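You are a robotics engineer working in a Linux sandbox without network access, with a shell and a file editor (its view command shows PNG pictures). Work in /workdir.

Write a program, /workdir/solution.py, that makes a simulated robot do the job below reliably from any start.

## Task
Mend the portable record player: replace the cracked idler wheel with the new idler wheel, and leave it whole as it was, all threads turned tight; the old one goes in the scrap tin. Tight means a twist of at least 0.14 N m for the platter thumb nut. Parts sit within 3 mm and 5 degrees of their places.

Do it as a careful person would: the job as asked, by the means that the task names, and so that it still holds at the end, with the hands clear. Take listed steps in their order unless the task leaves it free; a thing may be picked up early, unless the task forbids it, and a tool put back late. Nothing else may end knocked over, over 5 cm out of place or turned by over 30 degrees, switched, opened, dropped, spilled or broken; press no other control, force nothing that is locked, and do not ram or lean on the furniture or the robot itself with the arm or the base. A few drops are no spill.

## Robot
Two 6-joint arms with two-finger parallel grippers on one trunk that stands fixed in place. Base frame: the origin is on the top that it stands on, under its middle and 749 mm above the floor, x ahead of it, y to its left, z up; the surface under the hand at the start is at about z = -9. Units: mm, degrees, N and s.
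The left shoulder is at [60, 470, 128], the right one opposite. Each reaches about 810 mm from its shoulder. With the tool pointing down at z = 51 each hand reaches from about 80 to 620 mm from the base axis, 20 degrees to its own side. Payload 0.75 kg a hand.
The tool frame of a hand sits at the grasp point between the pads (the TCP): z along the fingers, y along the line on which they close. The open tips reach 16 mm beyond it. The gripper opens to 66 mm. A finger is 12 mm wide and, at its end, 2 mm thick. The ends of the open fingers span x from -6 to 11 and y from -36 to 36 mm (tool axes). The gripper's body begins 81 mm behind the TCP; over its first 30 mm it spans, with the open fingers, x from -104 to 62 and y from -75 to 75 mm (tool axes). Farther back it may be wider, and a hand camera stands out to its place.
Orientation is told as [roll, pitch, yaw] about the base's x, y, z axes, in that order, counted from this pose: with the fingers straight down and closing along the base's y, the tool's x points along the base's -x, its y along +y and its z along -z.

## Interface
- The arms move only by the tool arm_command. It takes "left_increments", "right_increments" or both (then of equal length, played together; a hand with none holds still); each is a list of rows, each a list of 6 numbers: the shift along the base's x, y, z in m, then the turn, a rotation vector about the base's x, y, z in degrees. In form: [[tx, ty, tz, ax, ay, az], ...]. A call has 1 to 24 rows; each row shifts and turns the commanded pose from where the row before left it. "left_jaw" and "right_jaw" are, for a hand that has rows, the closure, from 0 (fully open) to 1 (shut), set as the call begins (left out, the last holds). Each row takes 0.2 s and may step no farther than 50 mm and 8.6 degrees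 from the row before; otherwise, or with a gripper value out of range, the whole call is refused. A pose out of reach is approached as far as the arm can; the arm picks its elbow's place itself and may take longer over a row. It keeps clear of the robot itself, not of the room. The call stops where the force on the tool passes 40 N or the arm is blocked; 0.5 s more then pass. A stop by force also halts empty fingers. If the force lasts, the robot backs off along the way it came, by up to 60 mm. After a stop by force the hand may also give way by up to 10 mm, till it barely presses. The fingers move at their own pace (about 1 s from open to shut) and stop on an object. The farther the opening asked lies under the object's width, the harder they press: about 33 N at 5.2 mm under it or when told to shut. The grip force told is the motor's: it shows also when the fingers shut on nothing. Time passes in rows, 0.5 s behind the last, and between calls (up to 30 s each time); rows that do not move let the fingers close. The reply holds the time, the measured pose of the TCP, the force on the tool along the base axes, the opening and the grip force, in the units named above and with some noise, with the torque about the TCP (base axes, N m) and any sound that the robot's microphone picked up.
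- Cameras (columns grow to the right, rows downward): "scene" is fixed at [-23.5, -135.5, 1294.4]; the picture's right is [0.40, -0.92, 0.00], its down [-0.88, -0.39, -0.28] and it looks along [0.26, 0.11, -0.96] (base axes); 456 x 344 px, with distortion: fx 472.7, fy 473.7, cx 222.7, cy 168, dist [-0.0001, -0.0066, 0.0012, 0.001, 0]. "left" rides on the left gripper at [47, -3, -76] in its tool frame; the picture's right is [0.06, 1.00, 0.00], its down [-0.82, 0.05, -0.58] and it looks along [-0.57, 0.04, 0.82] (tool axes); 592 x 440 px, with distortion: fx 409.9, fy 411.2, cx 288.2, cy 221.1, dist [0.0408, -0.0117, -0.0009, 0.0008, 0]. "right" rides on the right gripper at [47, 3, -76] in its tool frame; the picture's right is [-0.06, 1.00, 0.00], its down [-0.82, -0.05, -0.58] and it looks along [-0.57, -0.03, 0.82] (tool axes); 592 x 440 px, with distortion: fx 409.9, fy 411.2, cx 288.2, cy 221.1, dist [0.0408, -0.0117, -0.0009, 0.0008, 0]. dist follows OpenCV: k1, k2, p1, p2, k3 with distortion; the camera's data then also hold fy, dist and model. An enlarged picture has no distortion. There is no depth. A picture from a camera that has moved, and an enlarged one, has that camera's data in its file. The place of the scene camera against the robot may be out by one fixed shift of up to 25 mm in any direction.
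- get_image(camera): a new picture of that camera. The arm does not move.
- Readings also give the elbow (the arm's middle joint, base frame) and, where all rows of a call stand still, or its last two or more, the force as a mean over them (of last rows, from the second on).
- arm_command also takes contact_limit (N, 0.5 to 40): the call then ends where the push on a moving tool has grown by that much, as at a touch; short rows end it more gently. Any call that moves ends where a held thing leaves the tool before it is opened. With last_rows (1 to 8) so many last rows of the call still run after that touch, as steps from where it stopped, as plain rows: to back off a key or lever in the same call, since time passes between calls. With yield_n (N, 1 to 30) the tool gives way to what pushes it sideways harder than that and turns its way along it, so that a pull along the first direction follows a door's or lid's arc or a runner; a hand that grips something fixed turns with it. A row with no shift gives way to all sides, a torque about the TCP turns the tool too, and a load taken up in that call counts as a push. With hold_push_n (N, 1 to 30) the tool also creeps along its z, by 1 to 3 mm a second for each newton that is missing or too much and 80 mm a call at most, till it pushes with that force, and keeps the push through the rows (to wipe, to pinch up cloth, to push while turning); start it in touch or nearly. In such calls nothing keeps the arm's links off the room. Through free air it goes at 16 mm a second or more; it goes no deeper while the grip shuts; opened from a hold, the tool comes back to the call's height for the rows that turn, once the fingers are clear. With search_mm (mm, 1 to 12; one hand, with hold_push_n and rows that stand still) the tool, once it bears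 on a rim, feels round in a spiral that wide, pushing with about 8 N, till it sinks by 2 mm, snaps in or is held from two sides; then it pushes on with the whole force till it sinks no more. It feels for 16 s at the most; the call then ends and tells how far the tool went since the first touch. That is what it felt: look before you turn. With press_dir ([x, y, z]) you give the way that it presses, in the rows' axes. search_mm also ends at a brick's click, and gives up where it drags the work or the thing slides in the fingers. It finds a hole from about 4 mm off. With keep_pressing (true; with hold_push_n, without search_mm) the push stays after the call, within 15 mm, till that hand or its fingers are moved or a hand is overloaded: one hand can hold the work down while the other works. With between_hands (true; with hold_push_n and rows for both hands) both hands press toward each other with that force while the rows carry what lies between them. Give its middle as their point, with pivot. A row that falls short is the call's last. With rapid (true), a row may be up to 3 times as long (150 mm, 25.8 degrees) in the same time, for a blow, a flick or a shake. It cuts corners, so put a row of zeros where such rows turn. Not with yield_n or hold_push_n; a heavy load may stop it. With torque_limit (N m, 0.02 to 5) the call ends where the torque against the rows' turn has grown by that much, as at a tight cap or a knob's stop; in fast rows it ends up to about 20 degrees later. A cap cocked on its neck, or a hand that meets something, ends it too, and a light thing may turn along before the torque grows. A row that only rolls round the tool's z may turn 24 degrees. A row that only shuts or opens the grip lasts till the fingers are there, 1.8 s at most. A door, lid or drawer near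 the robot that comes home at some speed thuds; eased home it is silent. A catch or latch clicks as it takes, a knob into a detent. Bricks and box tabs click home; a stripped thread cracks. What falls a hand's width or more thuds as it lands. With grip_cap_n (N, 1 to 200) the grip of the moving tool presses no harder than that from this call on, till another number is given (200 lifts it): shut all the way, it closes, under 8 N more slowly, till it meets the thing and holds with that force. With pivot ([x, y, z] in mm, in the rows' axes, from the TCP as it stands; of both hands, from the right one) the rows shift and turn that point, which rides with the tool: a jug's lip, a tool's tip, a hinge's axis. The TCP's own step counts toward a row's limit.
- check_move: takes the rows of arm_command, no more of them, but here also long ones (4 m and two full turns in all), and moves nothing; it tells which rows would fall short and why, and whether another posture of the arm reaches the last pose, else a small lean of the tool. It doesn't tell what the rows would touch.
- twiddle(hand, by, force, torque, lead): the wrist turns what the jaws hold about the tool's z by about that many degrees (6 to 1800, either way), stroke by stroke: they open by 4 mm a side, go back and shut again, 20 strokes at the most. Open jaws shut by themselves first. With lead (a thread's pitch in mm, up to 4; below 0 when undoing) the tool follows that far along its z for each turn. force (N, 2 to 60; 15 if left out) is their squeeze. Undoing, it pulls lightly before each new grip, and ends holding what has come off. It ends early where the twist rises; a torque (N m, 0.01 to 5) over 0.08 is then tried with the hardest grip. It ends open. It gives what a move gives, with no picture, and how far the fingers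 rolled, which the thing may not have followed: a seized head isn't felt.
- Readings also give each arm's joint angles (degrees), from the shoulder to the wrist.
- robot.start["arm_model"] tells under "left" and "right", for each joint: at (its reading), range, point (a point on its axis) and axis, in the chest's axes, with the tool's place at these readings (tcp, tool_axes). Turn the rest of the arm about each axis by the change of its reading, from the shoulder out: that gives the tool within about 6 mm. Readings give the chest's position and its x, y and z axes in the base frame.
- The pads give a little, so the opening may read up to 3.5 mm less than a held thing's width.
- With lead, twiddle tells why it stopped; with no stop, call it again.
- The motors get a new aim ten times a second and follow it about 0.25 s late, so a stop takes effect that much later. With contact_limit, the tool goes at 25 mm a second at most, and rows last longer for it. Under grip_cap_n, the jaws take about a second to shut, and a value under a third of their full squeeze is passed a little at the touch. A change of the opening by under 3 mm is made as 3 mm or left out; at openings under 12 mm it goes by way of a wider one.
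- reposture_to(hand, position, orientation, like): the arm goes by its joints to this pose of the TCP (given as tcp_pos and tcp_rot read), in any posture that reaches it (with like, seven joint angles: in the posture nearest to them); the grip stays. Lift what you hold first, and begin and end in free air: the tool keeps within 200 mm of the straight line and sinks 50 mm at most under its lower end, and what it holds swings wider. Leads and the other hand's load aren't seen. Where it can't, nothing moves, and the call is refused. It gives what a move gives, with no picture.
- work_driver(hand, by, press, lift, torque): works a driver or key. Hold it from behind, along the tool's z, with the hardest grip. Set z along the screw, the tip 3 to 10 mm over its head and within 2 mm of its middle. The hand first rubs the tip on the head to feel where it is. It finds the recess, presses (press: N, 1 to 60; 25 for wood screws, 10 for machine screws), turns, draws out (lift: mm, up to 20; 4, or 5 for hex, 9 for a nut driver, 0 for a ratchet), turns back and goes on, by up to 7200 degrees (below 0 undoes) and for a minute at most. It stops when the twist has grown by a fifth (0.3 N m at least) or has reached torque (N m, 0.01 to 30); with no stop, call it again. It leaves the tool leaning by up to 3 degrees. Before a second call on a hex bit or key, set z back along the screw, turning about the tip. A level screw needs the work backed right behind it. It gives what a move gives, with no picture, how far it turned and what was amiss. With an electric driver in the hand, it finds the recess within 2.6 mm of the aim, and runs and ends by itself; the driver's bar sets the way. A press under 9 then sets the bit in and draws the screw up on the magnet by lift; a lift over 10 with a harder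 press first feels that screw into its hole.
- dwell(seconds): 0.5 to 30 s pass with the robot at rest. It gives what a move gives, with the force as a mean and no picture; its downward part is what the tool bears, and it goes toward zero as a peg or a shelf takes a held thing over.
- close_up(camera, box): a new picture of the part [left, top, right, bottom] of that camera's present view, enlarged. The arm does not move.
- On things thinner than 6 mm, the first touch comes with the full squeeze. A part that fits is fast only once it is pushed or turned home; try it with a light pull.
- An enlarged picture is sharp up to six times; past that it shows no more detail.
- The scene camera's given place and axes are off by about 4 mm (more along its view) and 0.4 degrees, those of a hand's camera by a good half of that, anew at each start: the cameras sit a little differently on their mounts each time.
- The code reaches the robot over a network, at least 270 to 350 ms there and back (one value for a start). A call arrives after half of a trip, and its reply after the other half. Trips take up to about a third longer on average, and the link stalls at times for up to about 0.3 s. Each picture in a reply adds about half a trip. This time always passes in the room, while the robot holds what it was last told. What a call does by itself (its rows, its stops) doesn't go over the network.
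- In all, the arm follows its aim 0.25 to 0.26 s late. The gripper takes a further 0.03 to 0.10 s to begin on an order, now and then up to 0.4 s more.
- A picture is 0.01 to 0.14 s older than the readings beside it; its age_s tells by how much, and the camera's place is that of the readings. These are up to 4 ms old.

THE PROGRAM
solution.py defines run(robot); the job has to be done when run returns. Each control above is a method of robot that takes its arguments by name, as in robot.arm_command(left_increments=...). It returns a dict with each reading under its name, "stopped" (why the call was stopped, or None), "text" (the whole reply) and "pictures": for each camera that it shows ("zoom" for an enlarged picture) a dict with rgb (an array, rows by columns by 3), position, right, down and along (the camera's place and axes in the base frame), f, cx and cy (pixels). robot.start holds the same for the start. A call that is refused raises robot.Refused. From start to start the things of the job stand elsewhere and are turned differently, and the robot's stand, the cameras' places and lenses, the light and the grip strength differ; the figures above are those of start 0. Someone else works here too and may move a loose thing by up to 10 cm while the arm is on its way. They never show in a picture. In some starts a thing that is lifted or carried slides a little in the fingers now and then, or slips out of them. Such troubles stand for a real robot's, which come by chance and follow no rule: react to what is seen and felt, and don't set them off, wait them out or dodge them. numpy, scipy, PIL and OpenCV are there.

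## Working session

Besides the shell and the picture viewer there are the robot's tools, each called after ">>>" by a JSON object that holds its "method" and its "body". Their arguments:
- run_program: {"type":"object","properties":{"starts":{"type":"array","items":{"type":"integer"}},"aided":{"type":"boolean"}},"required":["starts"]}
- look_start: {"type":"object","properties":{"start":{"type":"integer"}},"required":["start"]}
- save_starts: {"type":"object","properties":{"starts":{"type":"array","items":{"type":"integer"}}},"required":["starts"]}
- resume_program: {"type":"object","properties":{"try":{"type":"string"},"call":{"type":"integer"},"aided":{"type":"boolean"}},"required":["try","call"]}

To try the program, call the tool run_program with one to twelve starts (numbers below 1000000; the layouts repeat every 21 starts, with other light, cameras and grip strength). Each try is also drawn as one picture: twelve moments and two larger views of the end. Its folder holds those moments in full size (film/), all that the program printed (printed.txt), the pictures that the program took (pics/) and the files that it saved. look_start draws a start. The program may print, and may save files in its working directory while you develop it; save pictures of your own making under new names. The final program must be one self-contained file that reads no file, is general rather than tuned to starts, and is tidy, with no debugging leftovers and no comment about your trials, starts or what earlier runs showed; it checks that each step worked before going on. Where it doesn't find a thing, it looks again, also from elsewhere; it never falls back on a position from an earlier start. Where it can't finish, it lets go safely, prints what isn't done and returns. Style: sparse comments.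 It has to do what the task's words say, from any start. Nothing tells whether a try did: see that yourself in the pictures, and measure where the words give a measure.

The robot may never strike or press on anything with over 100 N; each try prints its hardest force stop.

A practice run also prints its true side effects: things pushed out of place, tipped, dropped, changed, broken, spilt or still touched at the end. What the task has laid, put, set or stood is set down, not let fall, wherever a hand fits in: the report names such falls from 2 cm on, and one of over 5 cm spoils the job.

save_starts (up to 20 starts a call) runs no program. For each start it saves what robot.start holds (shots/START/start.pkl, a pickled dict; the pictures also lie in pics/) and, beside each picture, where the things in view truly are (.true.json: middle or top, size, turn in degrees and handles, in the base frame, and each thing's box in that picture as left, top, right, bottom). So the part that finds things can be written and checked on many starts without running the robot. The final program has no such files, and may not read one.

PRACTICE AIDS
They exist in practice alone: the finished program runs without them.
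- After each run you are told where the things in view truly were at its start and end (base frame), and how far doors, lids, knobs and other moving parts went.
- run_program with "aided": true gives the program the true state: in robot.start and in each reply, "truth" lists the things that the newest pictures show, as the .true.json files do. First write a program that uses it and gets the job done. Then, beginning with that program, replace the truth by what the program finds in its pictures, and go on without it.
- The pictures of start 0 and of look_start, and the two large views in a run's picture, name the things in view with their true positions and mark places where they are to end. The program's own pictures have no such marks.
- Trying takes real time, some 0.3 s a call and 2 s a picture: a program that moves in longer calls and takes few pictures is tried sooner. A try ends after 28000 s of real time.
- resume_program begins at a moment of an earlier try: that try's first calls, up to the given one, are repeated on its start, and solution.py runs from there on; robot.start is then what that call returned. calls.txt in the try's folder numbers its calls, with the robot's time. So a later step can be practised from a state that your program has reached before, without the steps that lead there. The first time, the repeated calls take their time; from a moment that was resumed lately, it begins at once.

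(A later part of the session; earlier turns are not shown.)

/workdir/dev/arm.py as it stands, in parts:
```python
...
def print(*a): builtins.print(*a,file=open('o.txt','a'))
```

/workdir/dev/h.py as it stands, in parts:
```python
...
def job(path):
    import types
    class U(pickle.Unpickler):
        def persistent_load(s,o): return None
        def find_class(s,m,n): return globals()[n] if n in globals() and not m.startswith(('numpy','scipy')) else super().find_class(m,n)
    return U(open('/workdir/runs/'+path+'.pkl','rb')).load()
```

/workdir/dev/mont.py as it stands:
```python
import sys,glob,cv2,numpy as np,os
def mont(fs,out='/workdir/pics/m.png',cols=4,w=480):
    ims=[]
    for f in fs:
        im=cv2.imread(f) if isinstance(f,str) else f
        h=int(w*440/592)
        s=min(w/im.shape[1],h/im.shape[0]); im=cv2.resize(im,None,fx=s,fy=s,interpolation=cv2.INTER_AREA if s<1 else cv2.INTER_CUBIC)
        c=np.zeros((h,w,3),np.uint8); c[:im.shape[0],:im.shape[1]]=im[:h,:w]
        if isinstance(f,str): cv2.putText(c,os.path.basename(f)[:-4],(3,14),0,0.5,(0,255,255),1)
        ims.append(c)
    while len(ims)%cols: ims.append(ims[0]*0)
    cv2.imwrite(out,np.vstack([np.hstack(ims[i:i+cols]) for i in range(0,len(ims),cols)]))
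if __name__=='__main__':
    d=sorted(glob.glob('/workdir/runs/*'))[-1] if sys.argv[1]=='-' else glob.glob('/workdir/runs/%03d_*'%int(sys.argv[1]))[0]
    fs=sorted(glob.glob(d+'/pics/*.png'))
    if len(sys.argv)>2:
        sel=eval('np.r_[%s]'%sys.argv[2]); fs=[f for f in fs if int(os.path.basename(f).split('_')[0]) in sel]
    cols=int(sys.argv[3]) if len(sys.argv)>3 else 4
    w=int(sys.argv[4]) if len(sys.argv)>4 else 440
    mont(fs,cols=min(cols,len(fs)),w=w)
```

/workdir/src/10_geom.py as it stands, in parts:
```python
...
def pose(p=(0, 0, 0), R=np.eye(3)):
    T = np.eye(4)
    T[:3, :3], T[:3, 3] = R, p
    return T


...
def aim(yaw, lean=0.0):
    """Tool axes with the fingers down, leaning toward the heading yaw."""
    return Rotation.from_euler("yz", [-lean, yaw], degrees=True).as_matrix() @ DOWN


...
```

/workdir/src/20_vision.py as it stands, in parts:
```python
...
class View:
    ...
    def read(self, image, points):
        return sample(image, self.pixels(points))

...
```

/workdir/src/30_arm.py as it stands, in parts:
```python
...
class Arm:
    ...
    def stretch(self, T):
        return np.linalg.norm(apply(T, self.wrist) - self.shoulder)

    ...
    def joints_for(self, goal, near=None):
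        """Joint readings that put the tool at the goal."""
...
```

View /workdir/runs/020_start9/film.png

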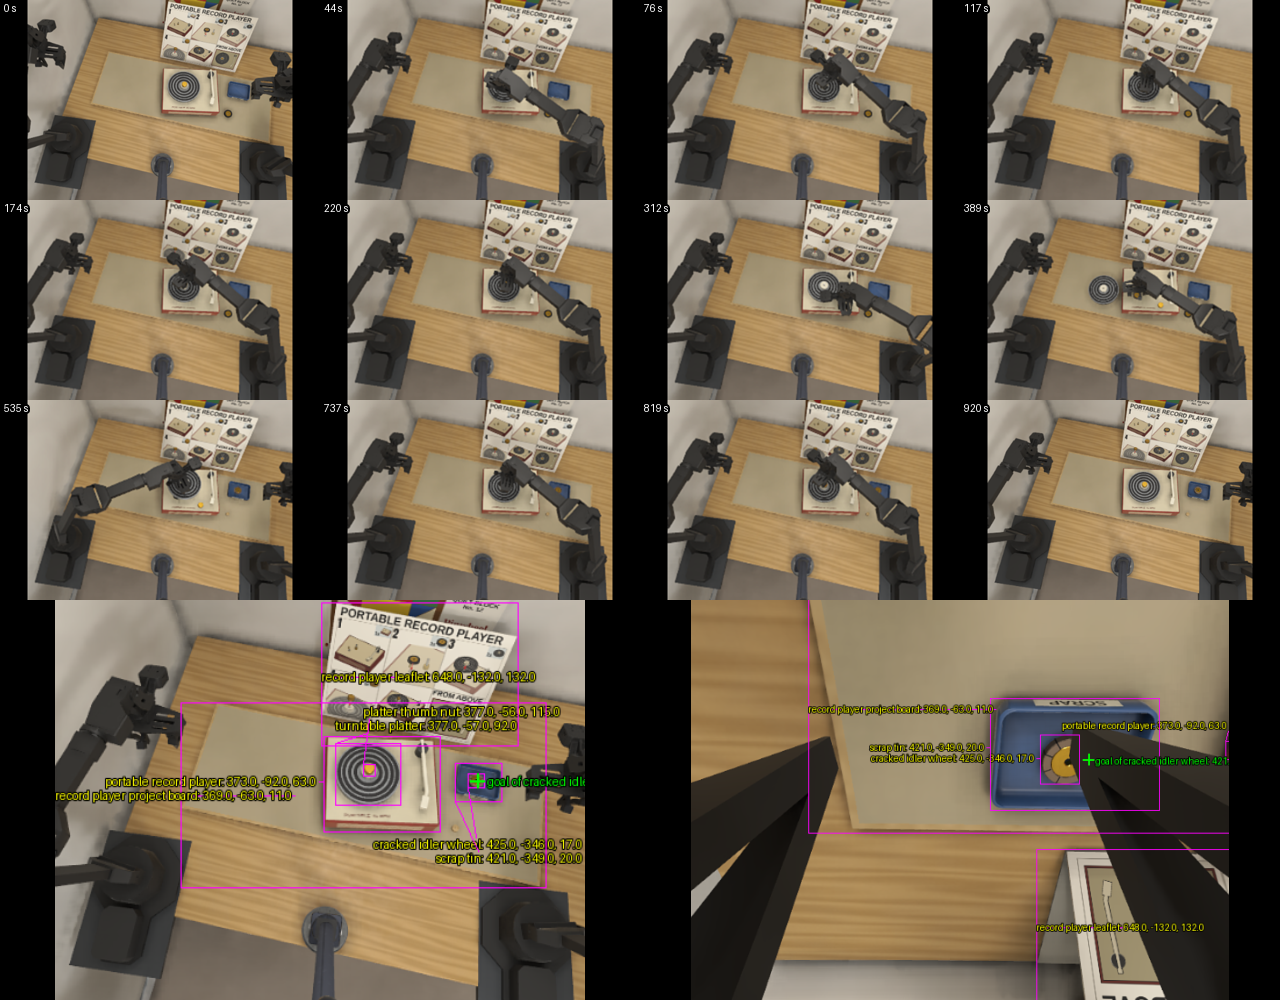

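```bash
cd /workdir && awk '/> unscrew/{c++} c==1' runs/020_start9/o.txt | head -44 | cut -c1-170; echo ...; awk '/!! 474/{c++} c==1' runs/020_start9/o.txt | head -22 | cut -c1-170; echo ...; awk '/!! 546/{c++} c==1' runs/020_start9/o.txt | head -50 | cut -c1-170
```

```text
> unscrew
41 r 2 77.5 [381.5 -51.6 156. ] err [-2.  -2.1  0.1] [-0.2 -0.  -0.1] qe [ 0.09  0.57 -2.1  -0.07  0.23  0.09] [-13.5, -16.6, -5.8] 0.0 65.9 0.0
42 r 4 79.5 [381.9 -51.1 155.2]  qe [ 0.09  0.61 -2.31 -0.06  0.6   0.07] [-11.6, -15.9, -4.5] -0.01 40.9 0.0
43 look right
     fit NUT [383.7 -49.  107.4] d [0.1 0.5 0. ] tilt 0.0 share 0.78
44 r 3 81.5 [384.6 -48.  147.3]  qe [ 0.1  -0.14 -0.68 -0.06 -0.17  0.06] [-3.6, -5.5, 0.5] -0.01 40.9 0.0
45 r 2 82.7 [384.5 -47.9 141.9]  qe [ 0.1  -0.43 -0.33 -0.06 -0.23  0.02] [4.7, 6.6, 4.1] 0.0 40.9 0.0
46 r 2 83.9 [384.2 -48.1 135.2]  qe [ 0.09 -0.72 -0.25 -0.07 -0.12  0.08] [5.9, 6.7, 4.9] -0.03 40.9 0.1
47 r 2 85.2 [383.8 -48.6 129.7]  qe [ 0.09 -0.85 -0.21 -0.08 -0.13  0.04] [5.6, 7.2, 4.3] 0.05 40.9 0.0
48 r 1 86.2 [383.5 -48.9 127. ]  qe [ 0.08 -0.91 -0.42 -0.09  0.05  0.02] [6.9, 9.1, 4.5] -0.01 40.9 0.0
49 r 1 87.2 [383.5 -48.9 125.8]  qe [ 0.06 -0.93 -0.37 -0.09  0.01 -0.  ] [6.2, 7.7, 4.7] -0.05 40.9 0.0
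50 r 1 88.2 [383.7 -48.8 125.2]  qe [ 0.01 -1.47 -0.26  0.    0.07  0.01] [0.4, 0.8, -1.5] 0.03 40.9 0.0
51 r 4 89.8 [383.7 -48.8 125.2]  qe [ 0.01 -1.47 -0.26  0.    0.07  0.01] [1.0, 2.4, -0.8] 0.0 38.0 0.1
52 r 8 92.2 [383.4 -49.4 121.8]  qe [ 0.03 -1.41 -1.   -0.02  0.69  0.59] [6.9, 9.0, 1.3] 0.0 38.0 0.0
53 r 2 93.4 [383.2 -51.  122.8]  qe [ 0.06 -1.3  -1.79  0.16  1.01  0.23] [-5.3, -7.3, -5.8] 0.04 38.0 0.1
54 r 1 94.5 [383.3 -50.8 124. ]  qe [ 0.12 -0.99 -2.11  0.16  1.02  0.3 ] [-6.5, -8.5, -7.0] 0.04 38.0 0.1
55 r 1 95.5 [384.4 -48.8 128.9]  qe [ 0.15 -0.73 -1.65  0.16  0.88  0.26] [-8.3, -12.6, -6.2] 0.0 38.0 0.2
56 r 1 96.5 [384.6 -47.9 128.7]  qe [ 0.16 -0.85 -0.91  0.15  0.48  0.27] [2.8, 4.1, 3.7] -0.01 38.0 0.0
57 r 1 97.5 [384.  -47.3 126.2]  qe [ 0.06 -1.02 -0.56  0.18  0.43  0.16] [8.2, 9.9, 4.7] 0.01 38.0 0.2
58 r 1 98.5 [382.8 -48.6 123. ]  qe [-0.02 -1.28 -0.65  0.2   0.34  0.05] [10.3, 12.3, 3.5] -0.03 38.0 0.1
59 r 1 99.5 [382.8 -48.5 123. ]  qe [-0.1  -1.25 -0.69  0.2   0.36 -0.03] [4.0, 4.7, 1.3] -0.02 38.0 0.2
60 r 1 100.5 [382.8 -48.6 123. ]  qe [-0.17 -1.2  -0.79  0.2   0.4  -0.1 ] [9.6, 13.1, 4.3] -0.02 38.0 0.1
61 r 4 102.5 [383.5 -48.7 122.9]  qe [-0.03 -1.18 -0.85  0.01  0.56 -0.16] [-4.2, -3.3, -0.3] -0.02 24.1 32.9
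62 r 20 107.5 [384.2 -48.9 123.8]  qe [ 0.02 -1.09 -0.82  0.11  0.6  -0.54] [-1.3, -0.9, -0.4] -0.09 23.5 33.3
> tug
63 r 1 108.6 [384.2 -48.9 123.7]  qe [-0.03 -1.46 -0.19  0.09 -0.06  0.07] [9.9, 14.6, 7.0] -0.01 23.5 33.4
64 r 2 109.8 [384.2 -49.  123.6]  qe [-0.   -3.08 -0.73  0.02  0.46  0.08] [13.3, 15.9, -4.8] -0.01 23.5 33.0
< tug False
65 r 1 111.0 [384.2 -48.9 123.8]  qe [-0.05 -1.26 -0.47  0.1   0.25  0.04] [-0.4, -0.9, -1.5] -0.02 23.5 33.0
66 r 4 112.8 [383.5 -49.8 123.4]  qe [-0.02 -1.25 -0.56  0.03  0.01 -0.02] [-5.4, -6.5, -3.4] -0.04 37.6 0.0
67 r 15 116.7 [383.6 -49.3 122.3]  qe [-0.02 -1.26 -0.76 -0.07  0.36  0.46] [9.8, 12.9, 5.6] 0.03 37.8 0.7
68 r 2 117.9 [383.2 -50.1 122.7]  qe [ 0.01 -1.25 -1.56 -0.06  0.92  0.29] [-4.4, -5.3, -4.2] 0.04 37.6 0.4
69 r 1 118.9 [383.1 -50.3 124.5]  qe [ 0.05 -0.99 -1.67 -0.07  0.77  0.23] [-7.4, -9.0, -5.5] 0.04 37.6 0.2
70 r 1 120.0 [383.7 -49.4 126.2]  qe [ 0.05 -0.92 -1.47 -0.03  0.63  0.26] [-7.4, -12.0, -6.3] 0.0 37.6 0.1
71 r 4 121.8 [383.6 -49.6 126.3]  qe [ 0.02 -0.91 -1.47  0.08  0.57 -0.27] [-6.5, -9.5, -0.6] 0.04 25.0 33.1
72 r 21 126.8 [383.  -49.3 127.1]  qe [ 0.01 -1.02 -1.13 -0.07  0.17 -0.48] [-2.9, -4.7, 2.9] -0.02 25.0 33.2
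> tug
73 r 1 127.8 [383.  -49.4 127. ]  qe [ 0.   -1.38 -0.32  0.01  0.05  0.2 ] [11.4, 15.2, 10.4] -0.03 25.0 33.4
74 r 2 129.0 [382.9 -49.5 126.9]  qe [-0.01 -2.9  -1.18  0.04  0.88  0.15] [19.1, 24.6, -0.9] -0.04 25.0 33.2
< tug False
75 r 1 130.1 [382.9 -49.5 127. ]  qe [-0.01 -1.19 -0.6   0.01  0.36 -0.02] [0.7, 1.7, 1.5] 0.0 25.0 33.1
76 r 4 131.9 [382.9 -49.5 127. ]  qe [-0.01 -1.19 -0.6   0.01  0.36 -0.02] [4.3, 5.9, -0.1] -0.02 38.0 0.0
77 r 15 135.7 [382.7 -49.9 127.1]  qe [-0.04 -1.25 -0.49  0.09  0.13  0.5 ] [2.9, 2.6, 0.8] -0.02 38.0 0.0
78 r 1 136.8 [382.5 -50.2 127.2]  qe [-0.06 -1.04 -0.95  0.12  0.27  0.08] [-5.0, -7.6, -5.0] 0.0 38.0 0.1
...
  !! 474 arm_command stopped in row 8 (right hand): the torque grew by the amount asked; the commanded pose is now the measured one | right joints allow a turn about the 
475 r 20 770.9 [383.4 -50.2 128.5]  qe [-0.   -1.45 -0.18  0.01 -0.03  0.1 ] [-8.3, -11.4, -6.5] -0.05 25.0 12.5
> tighten_nut
476 r 1 771.9 [383.3 -50.3 128.5]  qe [-0.   -1.37 -0.32 -0.    0.03 -0.  ] [-9.1, -10.1, -6.0] -0.01 25.0 12.8
477 r 4 773.7 [383.3 -50.5 128.5]  qe [ 0.02 -1.39 -0.28 -0.05 -0.07  0.02] [1.8, 3.1, 1.2] -0.01 38.0 0.1
478 r 1 774.8 [383.6 -50.8 128.6]  qe [ 0.01 -1.34 -0.36  0.14  0.01  0.07] [4.4, 4.2, 0.1] 0.02 38.0 0.0
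479 r 6 776.8 [383.5 -50.7 128.6]  qe [ 0.02 -1.34 -0.36  0.04 -0.01  0.28] [1.5, 1.9, 0.6] 0.02 38.0 0.1
480 r 6 778.8 [383.9 -50.6 128.6]  qe [ 0.02 -1.36 -0.32  0.12  0.05  0.08] [-1.5, -3.7, -2.9] 0.01 38.0 0.1
481 r 6 780.8 [384.1 -50.7 126.2]  qe [ 0.05 -1.33 -0.82  0.09  0.57  0.31] [8.6, 9.6, 3.6] 0.04 38.0 0.0
482 r 6 782.8 [383.  -51.9 126.4]  qe [ 0.03 -1.34 -0.77  0.11  0.05  0.08] [-4.5, -6.2, -4.1] 0.0 38.0 0.1
483 r 1 783.8 [383.3 -51.6 125.9]  qe [ 0.   -1.39 -0.39  0.    0.26  0.01] [3.8, 4.9, 0.6] 0.01 38.0 0.1
484 r 4 785.4 [383.1 -51.8 125.8]  qe [-0.02 -1.4  -0.38  0.07  0.19 -0.01] [4.1, 4.6, -0.8] -0.03 38.0 0.0
485 r 1 786.5 [383.2 -51.9 125.8]  qe [ 0.01 -1.37 -0.43  0.02  0.21  0.09] [9.3, 9.0, 2.9] 0.05 38.0 0.0
486 r 1 787.5 [383.2 -51.6 126.1]  qe [ 0.08 -1.   -1.07  0.01  0.48  0.07] [-9.0, -12.1, -5.5] 0.01 38.0 0.1
487 r 1 788.5 [383.2 -50.4 128.9]  qe [ 0.06 -0.61 -1.22  0.03  0.53  0.08] [-9.2, -14.3, -7.2] 0.02 38.0 0.1
488 r 1 789.5 [383.5 -49.9 129.2]  qe [ 0.07 -0.44 -0.94  0.04  0.21  0.08] [-2.5, -4.2, -0.1] 0.05 38.0 0.0
489 r 1 790.5 [383.7 -49.  129.2]  qe [ 0.03 -0.31 -0.58  0.07  0.    0.04] [-3.6, -5.5, 1.6] 0.01 38.0 0.1
490 r 1 791.5 [384.6 -48.1 128. ]  qe [ 0.01 -0.32 -0.2   0.11  0.06  0.02] [4.4, 3.8, 5.6] -0.01 38.0 0.0
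491 r 1 792.5 [384.  -48.2 124.8]  qe [-0.03 -0.67  0.16  0.09 -0.1  -0.05] [3.9, 5.3, 5.4] 0.03 38.0 0.1
492 r 1 793.5 [383.7 -48.7 123.2]  qe [-0.06 -0.88  0.24  0.08 -0.09 -0.09] [4.9, 6.9, 4.3] 0.01 38.0 0.0
493 r 1 794.5 [383.6 -48.9 122.8]  qe [-0.06 -0.87  0.14  0.02  0.07 -0.09] [12.5, 16.0, 12.2] -0.03 38.0 0.1
494 r 4 801.0 [385.7 -50.  122.6]  qe [ 0.1  -0.81 -0.02  0.25  0.36  0.07] [7.5, 11.0, 8.6] 0.07 29.4 33.1
...
  !! 546 arm_command stopped in row 3 (right hand): the torque grew by the amount asked; the commanded pose is now the measured one | right joints allow a turn about the 
547 r 20 877.6 [383.6 -49.3 123.9]  qe [-0.   -1.45 -0.17  0.01 -0.04  0.1 ] [-7.8, -9.3, -1.7] 0.0 23.9 14.6
> tighten_nut
548 r 1 878.6 [383.6 -49.3 123.9]  qe [ 0.   -1.41 -0.25  0.    0.    0.  ] [-7.7, -10.3, -2.0] -0.02 23.9 14.0
549 r 4 880.4 [383.  -50.1 123.9]  qe [ 0.   -1.41 -0.27 -0.01 -0.27  0.02] [-6.1, -7.5, -3.7] 0.01 37.8 0.0
550 r 4 882.0 [383.7 -49.4 123.7]  qe [-0.01 -1.3  -0.48  0.06  0.19  0.38] [1.8, 2.5, 0.4] -0.05 37.8 0.0
551 r 6 884.0 [383.8 -49.5 123.7]  qe [-0.01 -1.36 -0.38  0.09  0.08  0.29] [6.8, 7.1, 2.8] 0.04 37.8 0.0
552 r 6 886.0 [383.5 -49.9 123.7]  qe [ 0.   -1.38 -0.34  0.07 -0.1   0.2 ] [-0.7, -1.9, -1.9] 0.04 37.8 0.1
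553 r 6 888.0 [383.4 -50.5 123.7]  qe [-0.   -1.26 -0.56  0.15 -0.04  0.11] [-9.4, -12.2, -6.2] 0.01 37.8 0.2
554 r 6 890.0 [383.3 -50.7 123.6]  qe [-0.01 -1.33 -0.45  0.18 -0.21  0.11] [-9.3, -10.5, -5.3] 0.03 37.8 0.1
555 r 1 891.0 [383.2 -50.8 123.6]  qe [-0.   -1.37 -0.32 -0.    0.03 -0.  ] [7.4, 9.1, 3.3] 0.01 37.8 0.0
556 r 4 892.7 [383.2 -50.8 123.5]  qe [-0.   -1.37 -0.34 -0.    0.05 -0.  ] [6.8, 9.6, 3.3] 0.03 37.8 0.1
557 r 1 893.7 [383.5 -50.9 123.6]  qe [ 0.02 -1.4  -0.26  0.04 -0.    0.24] [0.5, 0.3, -0.8] 0.0 37.8 0.1
558 r 1 894.7 [383.2 -51.6 123.6]  qe [ 0.1  -1.34 -0.81  0.08  0.27  0.21] [-6.0, -8.5, -4.9] -0.02 37.8 0.1
559 r 1 895.7 [383.2 -51.4 124.5]  qe [ 0.17 -1.16 -0.96  0.08  0.24  0.3 ] [-8.7, -11.3, -6.0] 0.04 37.8 0.1
560 r 1 896.9 [382.3 -49.8 126.5]  qe [ 0.09 -0.95 -0.95  0.02  0.22  0.23] [-8.2, -12.9, -5.3] 0.03 37.8 0.0
561 r 1 897.9 [382.4 -49.7 127.4]  qe [ 0.02 -0.86 -0.81  0.1   0.06  0.16] [-2.8, -4.1, -1.7] 0.01 37.8 0.0
562 r 1 899.0 [382.7 -49.3 127.5]  qe [-0.04 -0.83 -0.57  0.11 -0.07  0.11] [-1.7, -2.3, -0.5] -0.03 37.8 0.1
563 r 1 900.0 [383.2 -48.8 127.3]  qe [-0.06 -0.88 -0.22  0.06 -0.15  0.09] [2.7, 2.6, 3.3] -0.04 37.8 0.1
564 r 1 901.0 [383.2 -48.7 125.9]  qe [-0.1  -1.1   0.18  0.06 -0.32  0.04] [6.9, 9.8, 4.9] 0.0 37.8 0.0
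565 r 1 902.0 [382.4 -49.7 122.6]  qe [-0.14 -1.26 -0.2   0.03 -0.08 -0.03] [7.1, 10.9, 4.0] 0.02 37.8 0.0
566 r 4 904.2 [382.9 -49.9 122.9]  qe [-0.12 -1.23 -0.18  0.12 -0.05  0.1 ] [1.9, 2.0, 0.0] 0.06 23.3 32.9
567 r 6 906.2 [383.  -50.1 123. ]  qe [-0.12 -1.24 -0.16  0.19 -0.11  1.78] [-8.3, -13.2, -1.9] 0.52 23.3 32.7
< tighten_nut True
568 r 1 907.2 [383.  -50.2 123. ]  qe [ 0.01 -1.39 -0.29  0.    0.02  0.01] [-5.3, -7.5, -0.3] 0.05 23.3 33.2
569 r 4 909.2 [382.6 -50.7 122.7]  qe [ 0.01 -1.34 -0.4  -0.02 -0.05  0.01] [6.7, 7.8, 1.6] -0.02 41.4 0.0
570 r 4 911.0 [381.9 -52.  147.3] err [-0.7 -1.3 -5.5] [-0.6  0.4  0. ] qe [ 0.01 -0.46 -1.33  0.05  0.47  0.09] [-10.8, -13.9, -6.5] 0.02 41.4 0.0
571 r 1 912.0 [380.5 -53.7 153.3] err [-1.4 -1.7 -4.1] [-0.3  0.3  0. ] qe [ 0.03  0.1  -2.07 -0.    0.95  0.13] [-12.0, -16.0, -7.1] 0.0 41.4 0.0
572 r 4 913.8 [380.4 -53.8 153.3]  qe [ 0.    0.06 -2.    0.06  0.84  0.12] [-2.6, -4.7, -0.7] -0.01 65.9 0.2
573 r 9 916.4 [ 344.4 -101.   166.4] err [ 0.6 -0.2 -1. ] [-0.1  0.  -0.1] qe [-0.08 -2.45  0.16  0.23 -0.27  0.23] [12.1, 15.1, 4.1] 0.03 65.9 0.0
574 look right
     fit PLATTER [382.9 -50.3  76.2] d [-0.4 -0.1 -0.1] tilt 0.0 share 0.98
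     fit NUT [382.9 -50.5 107.4] d [-0.5 -1.2  0. ] tilt 0.0 share 0.97
575 r 12 920.3 [ 338.5 -422.7  198.1] err [-1.5  0.3  0.1] [-0.3 -0.   0.4] qe [-0.49 -1.39 -0.08  0.14  0.25 -0.22] [11.4, 2.4, 1.6] -0.03 65.9 0.1
```

```bash
cd /workdir && grep -B2 'TROUBLE unscrew' runs/020_start9/o.txt | cut -c1-170;  awk '/TROUBLE tighten/{c++} c==1' runs/020_start9/o.txt | grep -B3 '> recover' | tail -4| cut -c1-170; grep -E '^(=====|<|> (pick|set_down|recover)|  !!|KEEP)' runs/020_start0/o.txt | cut -c1-130 | uniq -c | cut -c5-;  awk '/!! /{c++} c>=1' runs/020_start0/o.txt | head -30 | cut -c1-170; cat > /tmp/t.py <<'E'
exec(open('/workdir/dev/h.py').read())
w=job('020_start9/k9'); a=w.arms[1]
T=pose([383.5,-49,126],aim(50)); print(a.stretch(T),np.degrees(a.joints_for(T)),a.wrist,np.linalg.norm(a.points[2]-a.points[1]),np.linalg.norm(a.points[4]-a.points[2]),np.degrees(a.offset))
E
python3 /tmp/t.py
```

```text
85 r 4 149.3 [380.2 -48.2 122.6]  qe [-0.3  -0.6  -0.97 -0.26  0.33  0.19] [5.9, 9.3, 8.8] -0.02 29.6 33.5
86 r 4 150.9 [380.2 -48.2 122.6]  qe [-0.3  -0.6  -0.97 -0.26  0.33  0.19] [6.0, 9.6, 8.3] 0.03 29.6 33.0
< TROUBLE unscrew the fingers missed the thumb nut
519 r 1 834.5 [383.5 -49.7 121. ]  qe [ 0.14 -1.3   0.3   0.11 -0.45 -0.01] [7.7, 8.9, 4.5] 0.02 38.0 0.0
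520 r 4 836.3 [383.4 -49.5 119.1]  qe [ 0.12 -1.13 -0.36  0.11  0.25 -0.26] [12.9, 15.9, 9.0] -0.08 35.9 16.2
521 r 4 837.9 [383.4 -49.5 119.1]  qe [ 0.12 -1.13 -0.36  0.11  0.25 -0.26] [13.0, 16.0, 10.5] -0.07 35.9 16.2
> recover
  1 KEEP k0 2
  1 ===== find the record player
  1 KEEP k1 25
  1 ===== find room for the platter
  1 KEEP k2 29
  1 ===== find the new wheel and the scrap tin
  1 KEEP k3 36
  1 ===== take the thumb nut off
  7 < tug False
  1 < tug True
  1 > set_down [259.5 213.2  64.5]
  1 < hold thumb nut [-0.8  0.1 17.6] [-0.5 -0.2] lean 0.0 true tilt 1
  1 < sink -0.5522675519702858
  1 KEEP k4 154
  1 ===== lift the platter off
  1 < prepare ('left', 0)
  1 > pick platter left 0
  1 < hold platter [ 3.2 -0.1 33.6] [-0.7  0.2] lean 0 true tilt 0
  1 > set_down [370.5 326.2  -0.5]
  1 < hold platter [ 3.2 -0.1 33.6] [-0.7  0.2] lean 0 true tilt 0
  1 < sink -0.41633093521763054
  1 KEEP k5 182
  1 ===== find the cracked wheel
  1 KEEP k6 188
  1 ===== put the cracked wheel in the scrap tin
  1 > pick cracked wheel left 0
  1 < hold cracked wheel [ 2.8  0.1 15.5] [-0.2 -0.7] lean 0 true tilt 0
  1 > set_down [240.5  71.4  64.5]
  1 < hold cracked wheel [ 2.7  0.  15.6] [ 0.7 -0.7] lean 0 true tilt 1
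  1 < sink 1.2697293151329803
  1 < prepare ('right', 10)
  1 > pick cracked wheel right 10
  1 < hold cracked wheel [ 3.1 -0.2 17.6] [-9.4  0.1] lean 10 true tilt 0
  1 < hold cracked wheel [ 2.8 -0.3 18.2] [-8.3  0.7] lean 10 true tilt 0
  1 < sink -0.6419378126880886
  1 KEEP k7 268
  1 ===== fit the new wheel
  1 < prepare ('left', 30)
  1 > pick new wheel left 30
  1 < hold new wheel [ 2.4  0.  17.1] [-27.5  -0.1] lean 30 true tilt 0
  1 < hold new wheel [ 2.4  0.  17.1] [-27.5  -0.1] lean 30 true tilt 1
  1 < sink 0.23998267266243833
  1 KEEP k8 321
  1 ===== put the platter back
  1 < prepare ('left', 0)
  1 > pick platter left 0
  1 < hold platter [ 3.  -0.  33.2] [ 0.1 -0. ] lean 0 true tilt 0
  1 < hold platter [ 2.9 -0.  33.2] [ 0.3 -0. ] lean 0 true tilt 1
  1 < sink 0.058625399598443595
  1 KEEP k9 378
  1 ===== screw the thumb nut on tight
  1 > pick thumb nut left 0
  1 < hold thumb nut [ 0.2 -0.3 18.5] [-0.9  1.4] lean 0 true tilt 1
  1 < hold thumb nut [ 0.8 -0.3 17.3] [-1.8  1.3] lean 0 true tilt 1
  1 < sink 0.6359297992298594
  1 < tug False
  1   !! 473 arm_command stopped in row 8 (left hand): the torque grew by the amount asked; the commanded pose is now the measured one
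  1 < tighten_nut True
  !! 473 arm_command stopped in row 8 (left hand): the torque grew by the amount asked; the commanded pose is now the measured one | left joints allow a turn about the to
474 l 20 746.2 [338.3 125.8 115.5]  qe [ 0.03 -1.31 -0.23 -0.09 -0.05 -0.25] [1.3, -1.3, -0.2] 0.01 24.0 12.0
> tighten_nut
475 l 1 747.2 [338.3 125.8 115.5]  qe [ 0.   -1.29 -0.25  0.    0.    0.  ] [2.1, -1.9, 0.2] -0.03 24.0 12.4
476 l 4 749.0 [338.3 125.8 115.5]  qe [ 0.   -1.29 -0.25  0.    0.    0.  ] [0.7, 0.1, -2.3] 0.02 38.1 0.0
477 l 1 750.1 [338.2 125.7 115.5]  qe [-0.02 -1.3  -0.24 -0.   -0.   -0.2 ] [-0.3, -0.5, -1.9] -0.01 38.1 0.1
478 l 6 752.1 [338.2 125.7 115.5]  qe [-0.02 -1.32 -0.21  0.   -0.05 -0.21] [-1.0, 0.0, -1.2] 0.04 38.1 0.0
479 l 6 754.1 [338.2 125.7 115.5]  qe [-0.02 -1.33 -0.18  0.   -0.08 -0.  ] [-0.4, 0.0, -2.1] 0.03 38.1 0.1
480 l 6 756.1 [338.2 125.7 115.5]  qe [-0.02 -1.34 -0.17  0.02 -0.1  -0.11] [3.8, -4.6, 0.6] -0.01 38.1 0.1
481 l 6 758.2 [338.2 125.7 115.5]  qe [-0.02 -1.34 -0.17  0.02 -0.1  -0.02] [5.0, -7.5, 2.3] 0.05 38.1 0.1
482 l 1 759.2 [338.2 125.7 115.5]  qe [ 0.   -1.29 -0.25  0.    0.    0.  ] [4.8, -6.0, 3.2] 0.01 38.1 0.1
483 l 4 760.9 [338.2 125.7 115.5]  qe [ 0.   -1.29 -0.25  0.    0.    0.  ] [4.4, -7.4, 2.3] 0.03 38.1 0.0
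484 l 1 761.9 [338.2 125.7 115.5]  qe [ 0.03 -1.24 -0.32 -0.06  0.1  -0.17] [0.9, -2.0, 0.4] 0.02 38.1 0.1
485 l 1 762.9 [338.  125.9 115.5]  qe [-0.02 -1.29 -0.6   0.01  0.37 -0.14] [-2.3, 2.6, -2.5] 0.0 38.1 0.1
486 l 4 764.9 [337.9 126.  115.5]  qe [ 0.01 -1.32 -0.57 -0.05  0.27 -0.1 ] [-1.4, 0.7, 0.5] -0.02 24.9 33.0
487 l 6 767.0 [337.2 126.3 115.6]  qe [-0.03 -1.32 -0.54 -0.07  0.04 -0.22] [-1.4, 3.6, 0.9] 0.0 24.0 32.9
488 l 6 769.0 [336.7 126.7 115.7]  qe [-0.01 -1.3  -0.57 -0.15 -0.09 -0.49] [2.2, -2.4, -0.4] 0.11 23.7 33.0
489 l 6 771.0 [336.9 126.7 115.7]  qe [-0.01 -1.31 -0.56 -0.11 -0.07 -0.8 ] [0.5, -2.7, -0.3] 0.23 23.4 33.3
490 l 6 773.0 [337.2 126.6 115.6]  qe [-0.01 -1.33 -0.52 -0.06 -0.04 -1.31] [3.4, -3.0, 0.4] 0.35 23.4 33.0
< tighten_nut True
491 l 1 774.1 [337.1 126.5 115.6]  qe [-0.02 -1.29 -0.25  0.   -0.   -0.02] [1.7, -0.7, -0.3] -0.02 23.4 33.5
492 l 4 775.9 [337.1 126.6 115.6]  qe [-0.01 -1.28 -0.27  0.    0.01 -0.01] [1.3, -1.1, -1.9] 0.03 41.4 0.1
493 l 4 777.6 [336.4 127.6 144.5] err [-0.7  0.9 -1.2] [ 0.2  0.1 -0.1] qe [-0.01 -2.29 -0.93  0.    0.33 -0.1 ] [0.0, -0.6, -7.6] 0.04 41.4 0.1
494 l 1 778.6 [335.8 128.1 147.3] err [-0.6  0.6 -1.3] [-0.1  0.   0. ] qe [ 0.02 -2.17 -1.13 -0.09  0.66 -0.06] [1.0, 0.1, -6.3] 0.01 41.4 0.0
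495 l 4 780.6 [335.6 127.9 149.6]  qe [-0.02 -2.11 -0.78 -0.09  0.25 -0.1 ] [-1.0, 0.6, -6.0] -0.01 66.0 0.0
496 l 5 782.5 [294.7 179.5 158.5] err [ 0.2 -0.7  0. ] [-0.2 -0.2 -0.1] qe [-0.24 -2.    0.05  0.24  0.03 -0.19] [6.8, -10.5, 3.0] -0.04 66.0 0.0
497 look left
     fit PLATTER [338.2 126.5  67.6] d [-0.1  0.1  0.5] tilt 0.2 share 0.98
     fit NUT [338.3 126.5  98.5] d [ 0.1  0.4 -0. ] tilt 0.0 share 0.93
498 l 9 785.7 [338.3 422.  198.8] err [-1.7 -1.   0.8] [-0.2 -0.1 -0. ] qe [-0.32 -1.34 -0.88  0.01  0.29  0.14] [1.3, 0.1, -6.5] 0.01 66.0 0.0
566.6638118069707 [52.26 37.82 52.57 -1.76 93.19  5.77] [  -0.08    0.   -199.81] 305.90470738450557 300.0946683964912 [ 0.2  -0.03  0.17  1.76 -3.67 -3.35]
```

```bash
cd /workdir && grep -E '^(7[7-9]|8[0-5]|51[0-9]|43[0-9]|42[0-9]) r' runs/020_start9/o.txt | cut -c1-150; grep KEEP runs/020_start9/o.txt | tr '\n' ' '; sed -n '79,81p' runs/020_start9/calls.txt | cut -c1-400
```

```text
77 r 15 135.7 [382.7 -49.9 127.1]  qe [-0.04 -1.25 -0.49  0.09  0.13  0.5 ] [2.9, 2.6, 0.8] -0.02 38.0 0.0
78 r 1 136.8 [382.5 -50.2 127.2]  qe [-0.06 -1.04 -0.95  0.12  0.27  0.08] [-5.0, -7.6, -5.0] 0.0 38.0 0.1
79 r 1 137.8 [382.6 -50.2 128.3]  qe [-0.06 -0.77 -1.2   0.12  0.27  0.08] [-9.7, -13.3, -5.8] 0.03 38.0 0.1
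80 r 1 138.8 [383.1 -49.3 129.7]  qe [-0.05 -0.48 -1.31  0.05  0.39  0.09] [-11.8, -13.8, -5.1] 0.02 38.0 0.0
81 r 1 139.9 [383.5 -48.8 130.6]  qe [-0.07 -0.43 -0.85  0.09  0.01  0.08] [-5.6, -7.6, -0.9] 0.02 38.0 0.0
82 r 1 140.9 [384.3 -47.5 130.5]  qe [-0.09 -0.45 -0.27  0.06 -0.09  0.06] [4.0, 5.2, 4.5] -0.01 38.0 0.0
83 r 1 141.9 [384.1 -48.4 125.6]  qe [-0.08 -0.8  -0.04  0.08 -0.2   0.04] [4.4, 7.6, 4.4] 0.01 38.0 0.0
84 r 1 142.9 [383.3 -49.  123.5]  qe [-0.09 -0.86 -0.34  0.04  0.02  0.01] [4.8, 7.6, 5.0] -0.02 38.0 0.1
85 r 4 149.3 [380.2 -48.2 122.6]  qe [-0.3  -0.6  -0.97 -0.26  0.33  0.19] [5.9, 9.3, 8.8] -0.02 29.6 33.5
420 r 1 646.1 [384.4 -49.4 130.9]  qe [ 0.16 -1.73  0.53  0.11 -0.36 -0.  ] [8.1, 9.6, 2.7] -0.08 38.4 0.0
421 r 1 647.1 [383.3 -50.4 129. ]  qe [ 0.16 -1.8   0.3   0.13 -0.41 -0.  ] [10.8, 11.8, 3.3] 0.0 38.4 0.0
422 r 1 648.1 [383.3 -50.4 128.4]  qe [ 0.17 -1.65 -0.08  0.13 -0.18  0.01] [10.2, 13.7, 4.5] -0.01 38.4 0.1
423 r 1 649.1 [383.3 -50.4 128.5]  qe [ 0.18 -1.5  -0.33  0.13 -0.08  0.03] [3.9, 4.2, 0.3] 0.0 38.4 0.0
424 r 1 650.1 [383.3 -50.3 128.5]  qe [ 0.19 -1.38 -0.56  0.13  0.02  0.04] [-1.5, -2.9, -2.7] -0.06 38.4 0.1
425 r 4 652.5 [383.9 -49.5 129. ]  qe [ 0.19 -1.3  -0.58  0.11  0.32  0.13] [-8.8, -10.8, -4.7] 0.01 25.2 12.4
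426 r 20 657.7 [383.6 -49.3 129.1]  qe [ 0.12 -1.31 -0.54  0.16  0.29  0.53] [4.5, 3.4, -0.3] 0.03 25.2 12.7
427 r 1 658.8 [383.6 -49.3 129.1]  qe [ 0.03 -1.46 -0.16 -0.07 -0.09  0.22] [6.6, 8.6, 2.0] -0.05 25.2 12.1
428 r 4 660.6 [384.2 -49.8 129.1]  qe [ 0.03 -1.44 -0.2   0.15 -0.05  0.23] [6.9, 8.0, 2.0] 0.01 38.2 0.1
429 r 15 664.5 [384.  -49.9 126.9]  qe [ 0.06 -1.52 -0.48  0.06  0.16 -0.13] [3.5, 2.9, -1.1] -0.03 38.2 0.2
430 r 1 665.5 [383.  -51.  127.1]  qe [ 0.09 -1.54 -1.05  0.06  0.3   0.22] [-4.8, -6.3, -5.7] 0.0 38.2 0.2
431 r 1 666.5 [383.4 -50.4 129.7]  qe [ 0.1  -1.23 -1.1   0.07  0.26  0.24] [-7.4, -9.2, -6.4] 0.02 38.2 0.0
432 r 1 667.5 [384.  -49.4 133.4]  qe [ 0.11 -1.05 -0.7   0.04  0.05  0.25] [-8.4, -11.6, -5.5] 0.01 38.2 0.0
433 r 1 668.5 [384.4 -49.  133.4]  qe [ 0.11 -1.21  0.18  0.09 -0.59  0.23] [2.0, 2.4, 2.2] 0.02 38.2 0.1
434 r 1 669.5 [384.8 -48.5 130.3]  qe [ 0.15 -1.31  0.36  0.02 -0.39  0.24] [8.2, 10.0, 4.6] 0.05 38.2 0.1
435 r 1 670.5 [384.4 -49.4 128.6]  qe [ 0.18 -1.49  0.35  0.06 -0.34  0.26] [9.6, 11.3, 4.8] 0.02 38.2 0.0
436 r 1 671.5 [384.  -49.6 126.2]  qe [ 0.2  -1.72  0.31  0.04 -0.29  0.28] [9.8, 12.0, 4.6] 0.05 38.2 0.1
437 r 4 674.0 [383.6 -49.4 123.2]  qe [ 0.15 -1.71 -0.28  0.04  0.29  0.13] [4.8, 5.3, -0.3] 0.03 25.2 12.7
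438 r 20 680.0 [383.4 -51.6 123.7]  qe [ 0.22 -1.63 -0.33  0.18 -0.18  0.78] [6.4, 6.9, 1.8] 0.02 23.5 12.4
439 r 1 681.0 [383.4 -51.5 123.8]  qe [ 0.   -1.43 -0.19 -0.02 -0.04 -0.3 ] [-4.8, -4.8, -0.4] -0.04 23.5 15.9
510 r 1 822.8 [382.8 -50.4 128.2]  qe [-0.16 -1.97 -0.14  0.19  0.04 -0.18] [12.1, 15.3, 4.3] 0.03 40.9 0.0
511 r 1 823.8 [382.9 -50.2 126.5]  qe [-0.15 -1.82 -0.34  0.19  0.19 -0.19] [11.8, 14.0, 4.0] -0.01 40.9 0.0
512 r 1 825.2 [382.8 -50.1 125.7]  qe [-0.01 -1.51 -0.22 -0.01 -0.02 -0.01] [9.7, 11.4, 4.0] 0.0 40.9 0.0
513 r 4 826.8 [382.8 -50.2 125.1]  qe [-0.01 -1.49 -0.38 -0.01  0.11 -0.01] [-1.0, -0.2, -1.6] -0.04 38.0 0.1
514 r 8 829.4 [382.5 -51.3 124.2]  qe [ 0.01 -1.51 -0.51  0.1  -0.03 -0.39] [-7.4, -9.0, -5.0] 0.02 38.0 0.0
515 r 1 830.5 [383.1 -50.5 128.7]  qe [ 0.02 -1.2  -0.55  0.13 -0.07 -0.16] [-7.4, -10.4, -4.5] 0.0 38.0 0.0
516 r 1 831.5 [383.2 -50.3 129. ]  qe [ 0.08 -1.04 -0.27  0.04 -0.46 -0.11] [-10.4, -13.7, -4.7] -0.05 38.0 0.1
517 r 1 832.5 [384.2 -49.3 129.2]  qe [ 0.1  -0.78 -0.12  0.12 -0.34 -0.12] [0.2, 0.8, 2.1] 0.02 38.0 0.0
518 r 1 833.5 [384.7 -48.5 128.4]  qe [ 0.15 -0.93  0.6   0.05 -0.63 -0.09] [5.3, 5.5, 6.5] 0.01 38.0 0.2
519 r 1 834.5 [383.5 -49.7 121. ]  qe [ 0.14 -1.3   0.3   0.11 -0.45 -0.01] [7.7, 8.9, 4.5] 0.02 38.0 0.0
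KEEP k0 2 KEEP k1 26 KEEP k2 31 KEEP k3 38 KEEP k4 181 KEEP k5 210 KEEP k6 215 KEEP k7 264 KEEP k8 309 KEEP k9 377 79 137.8 s arm_command
80 138.8 s arm_command
81 139.9 s arm_command
```

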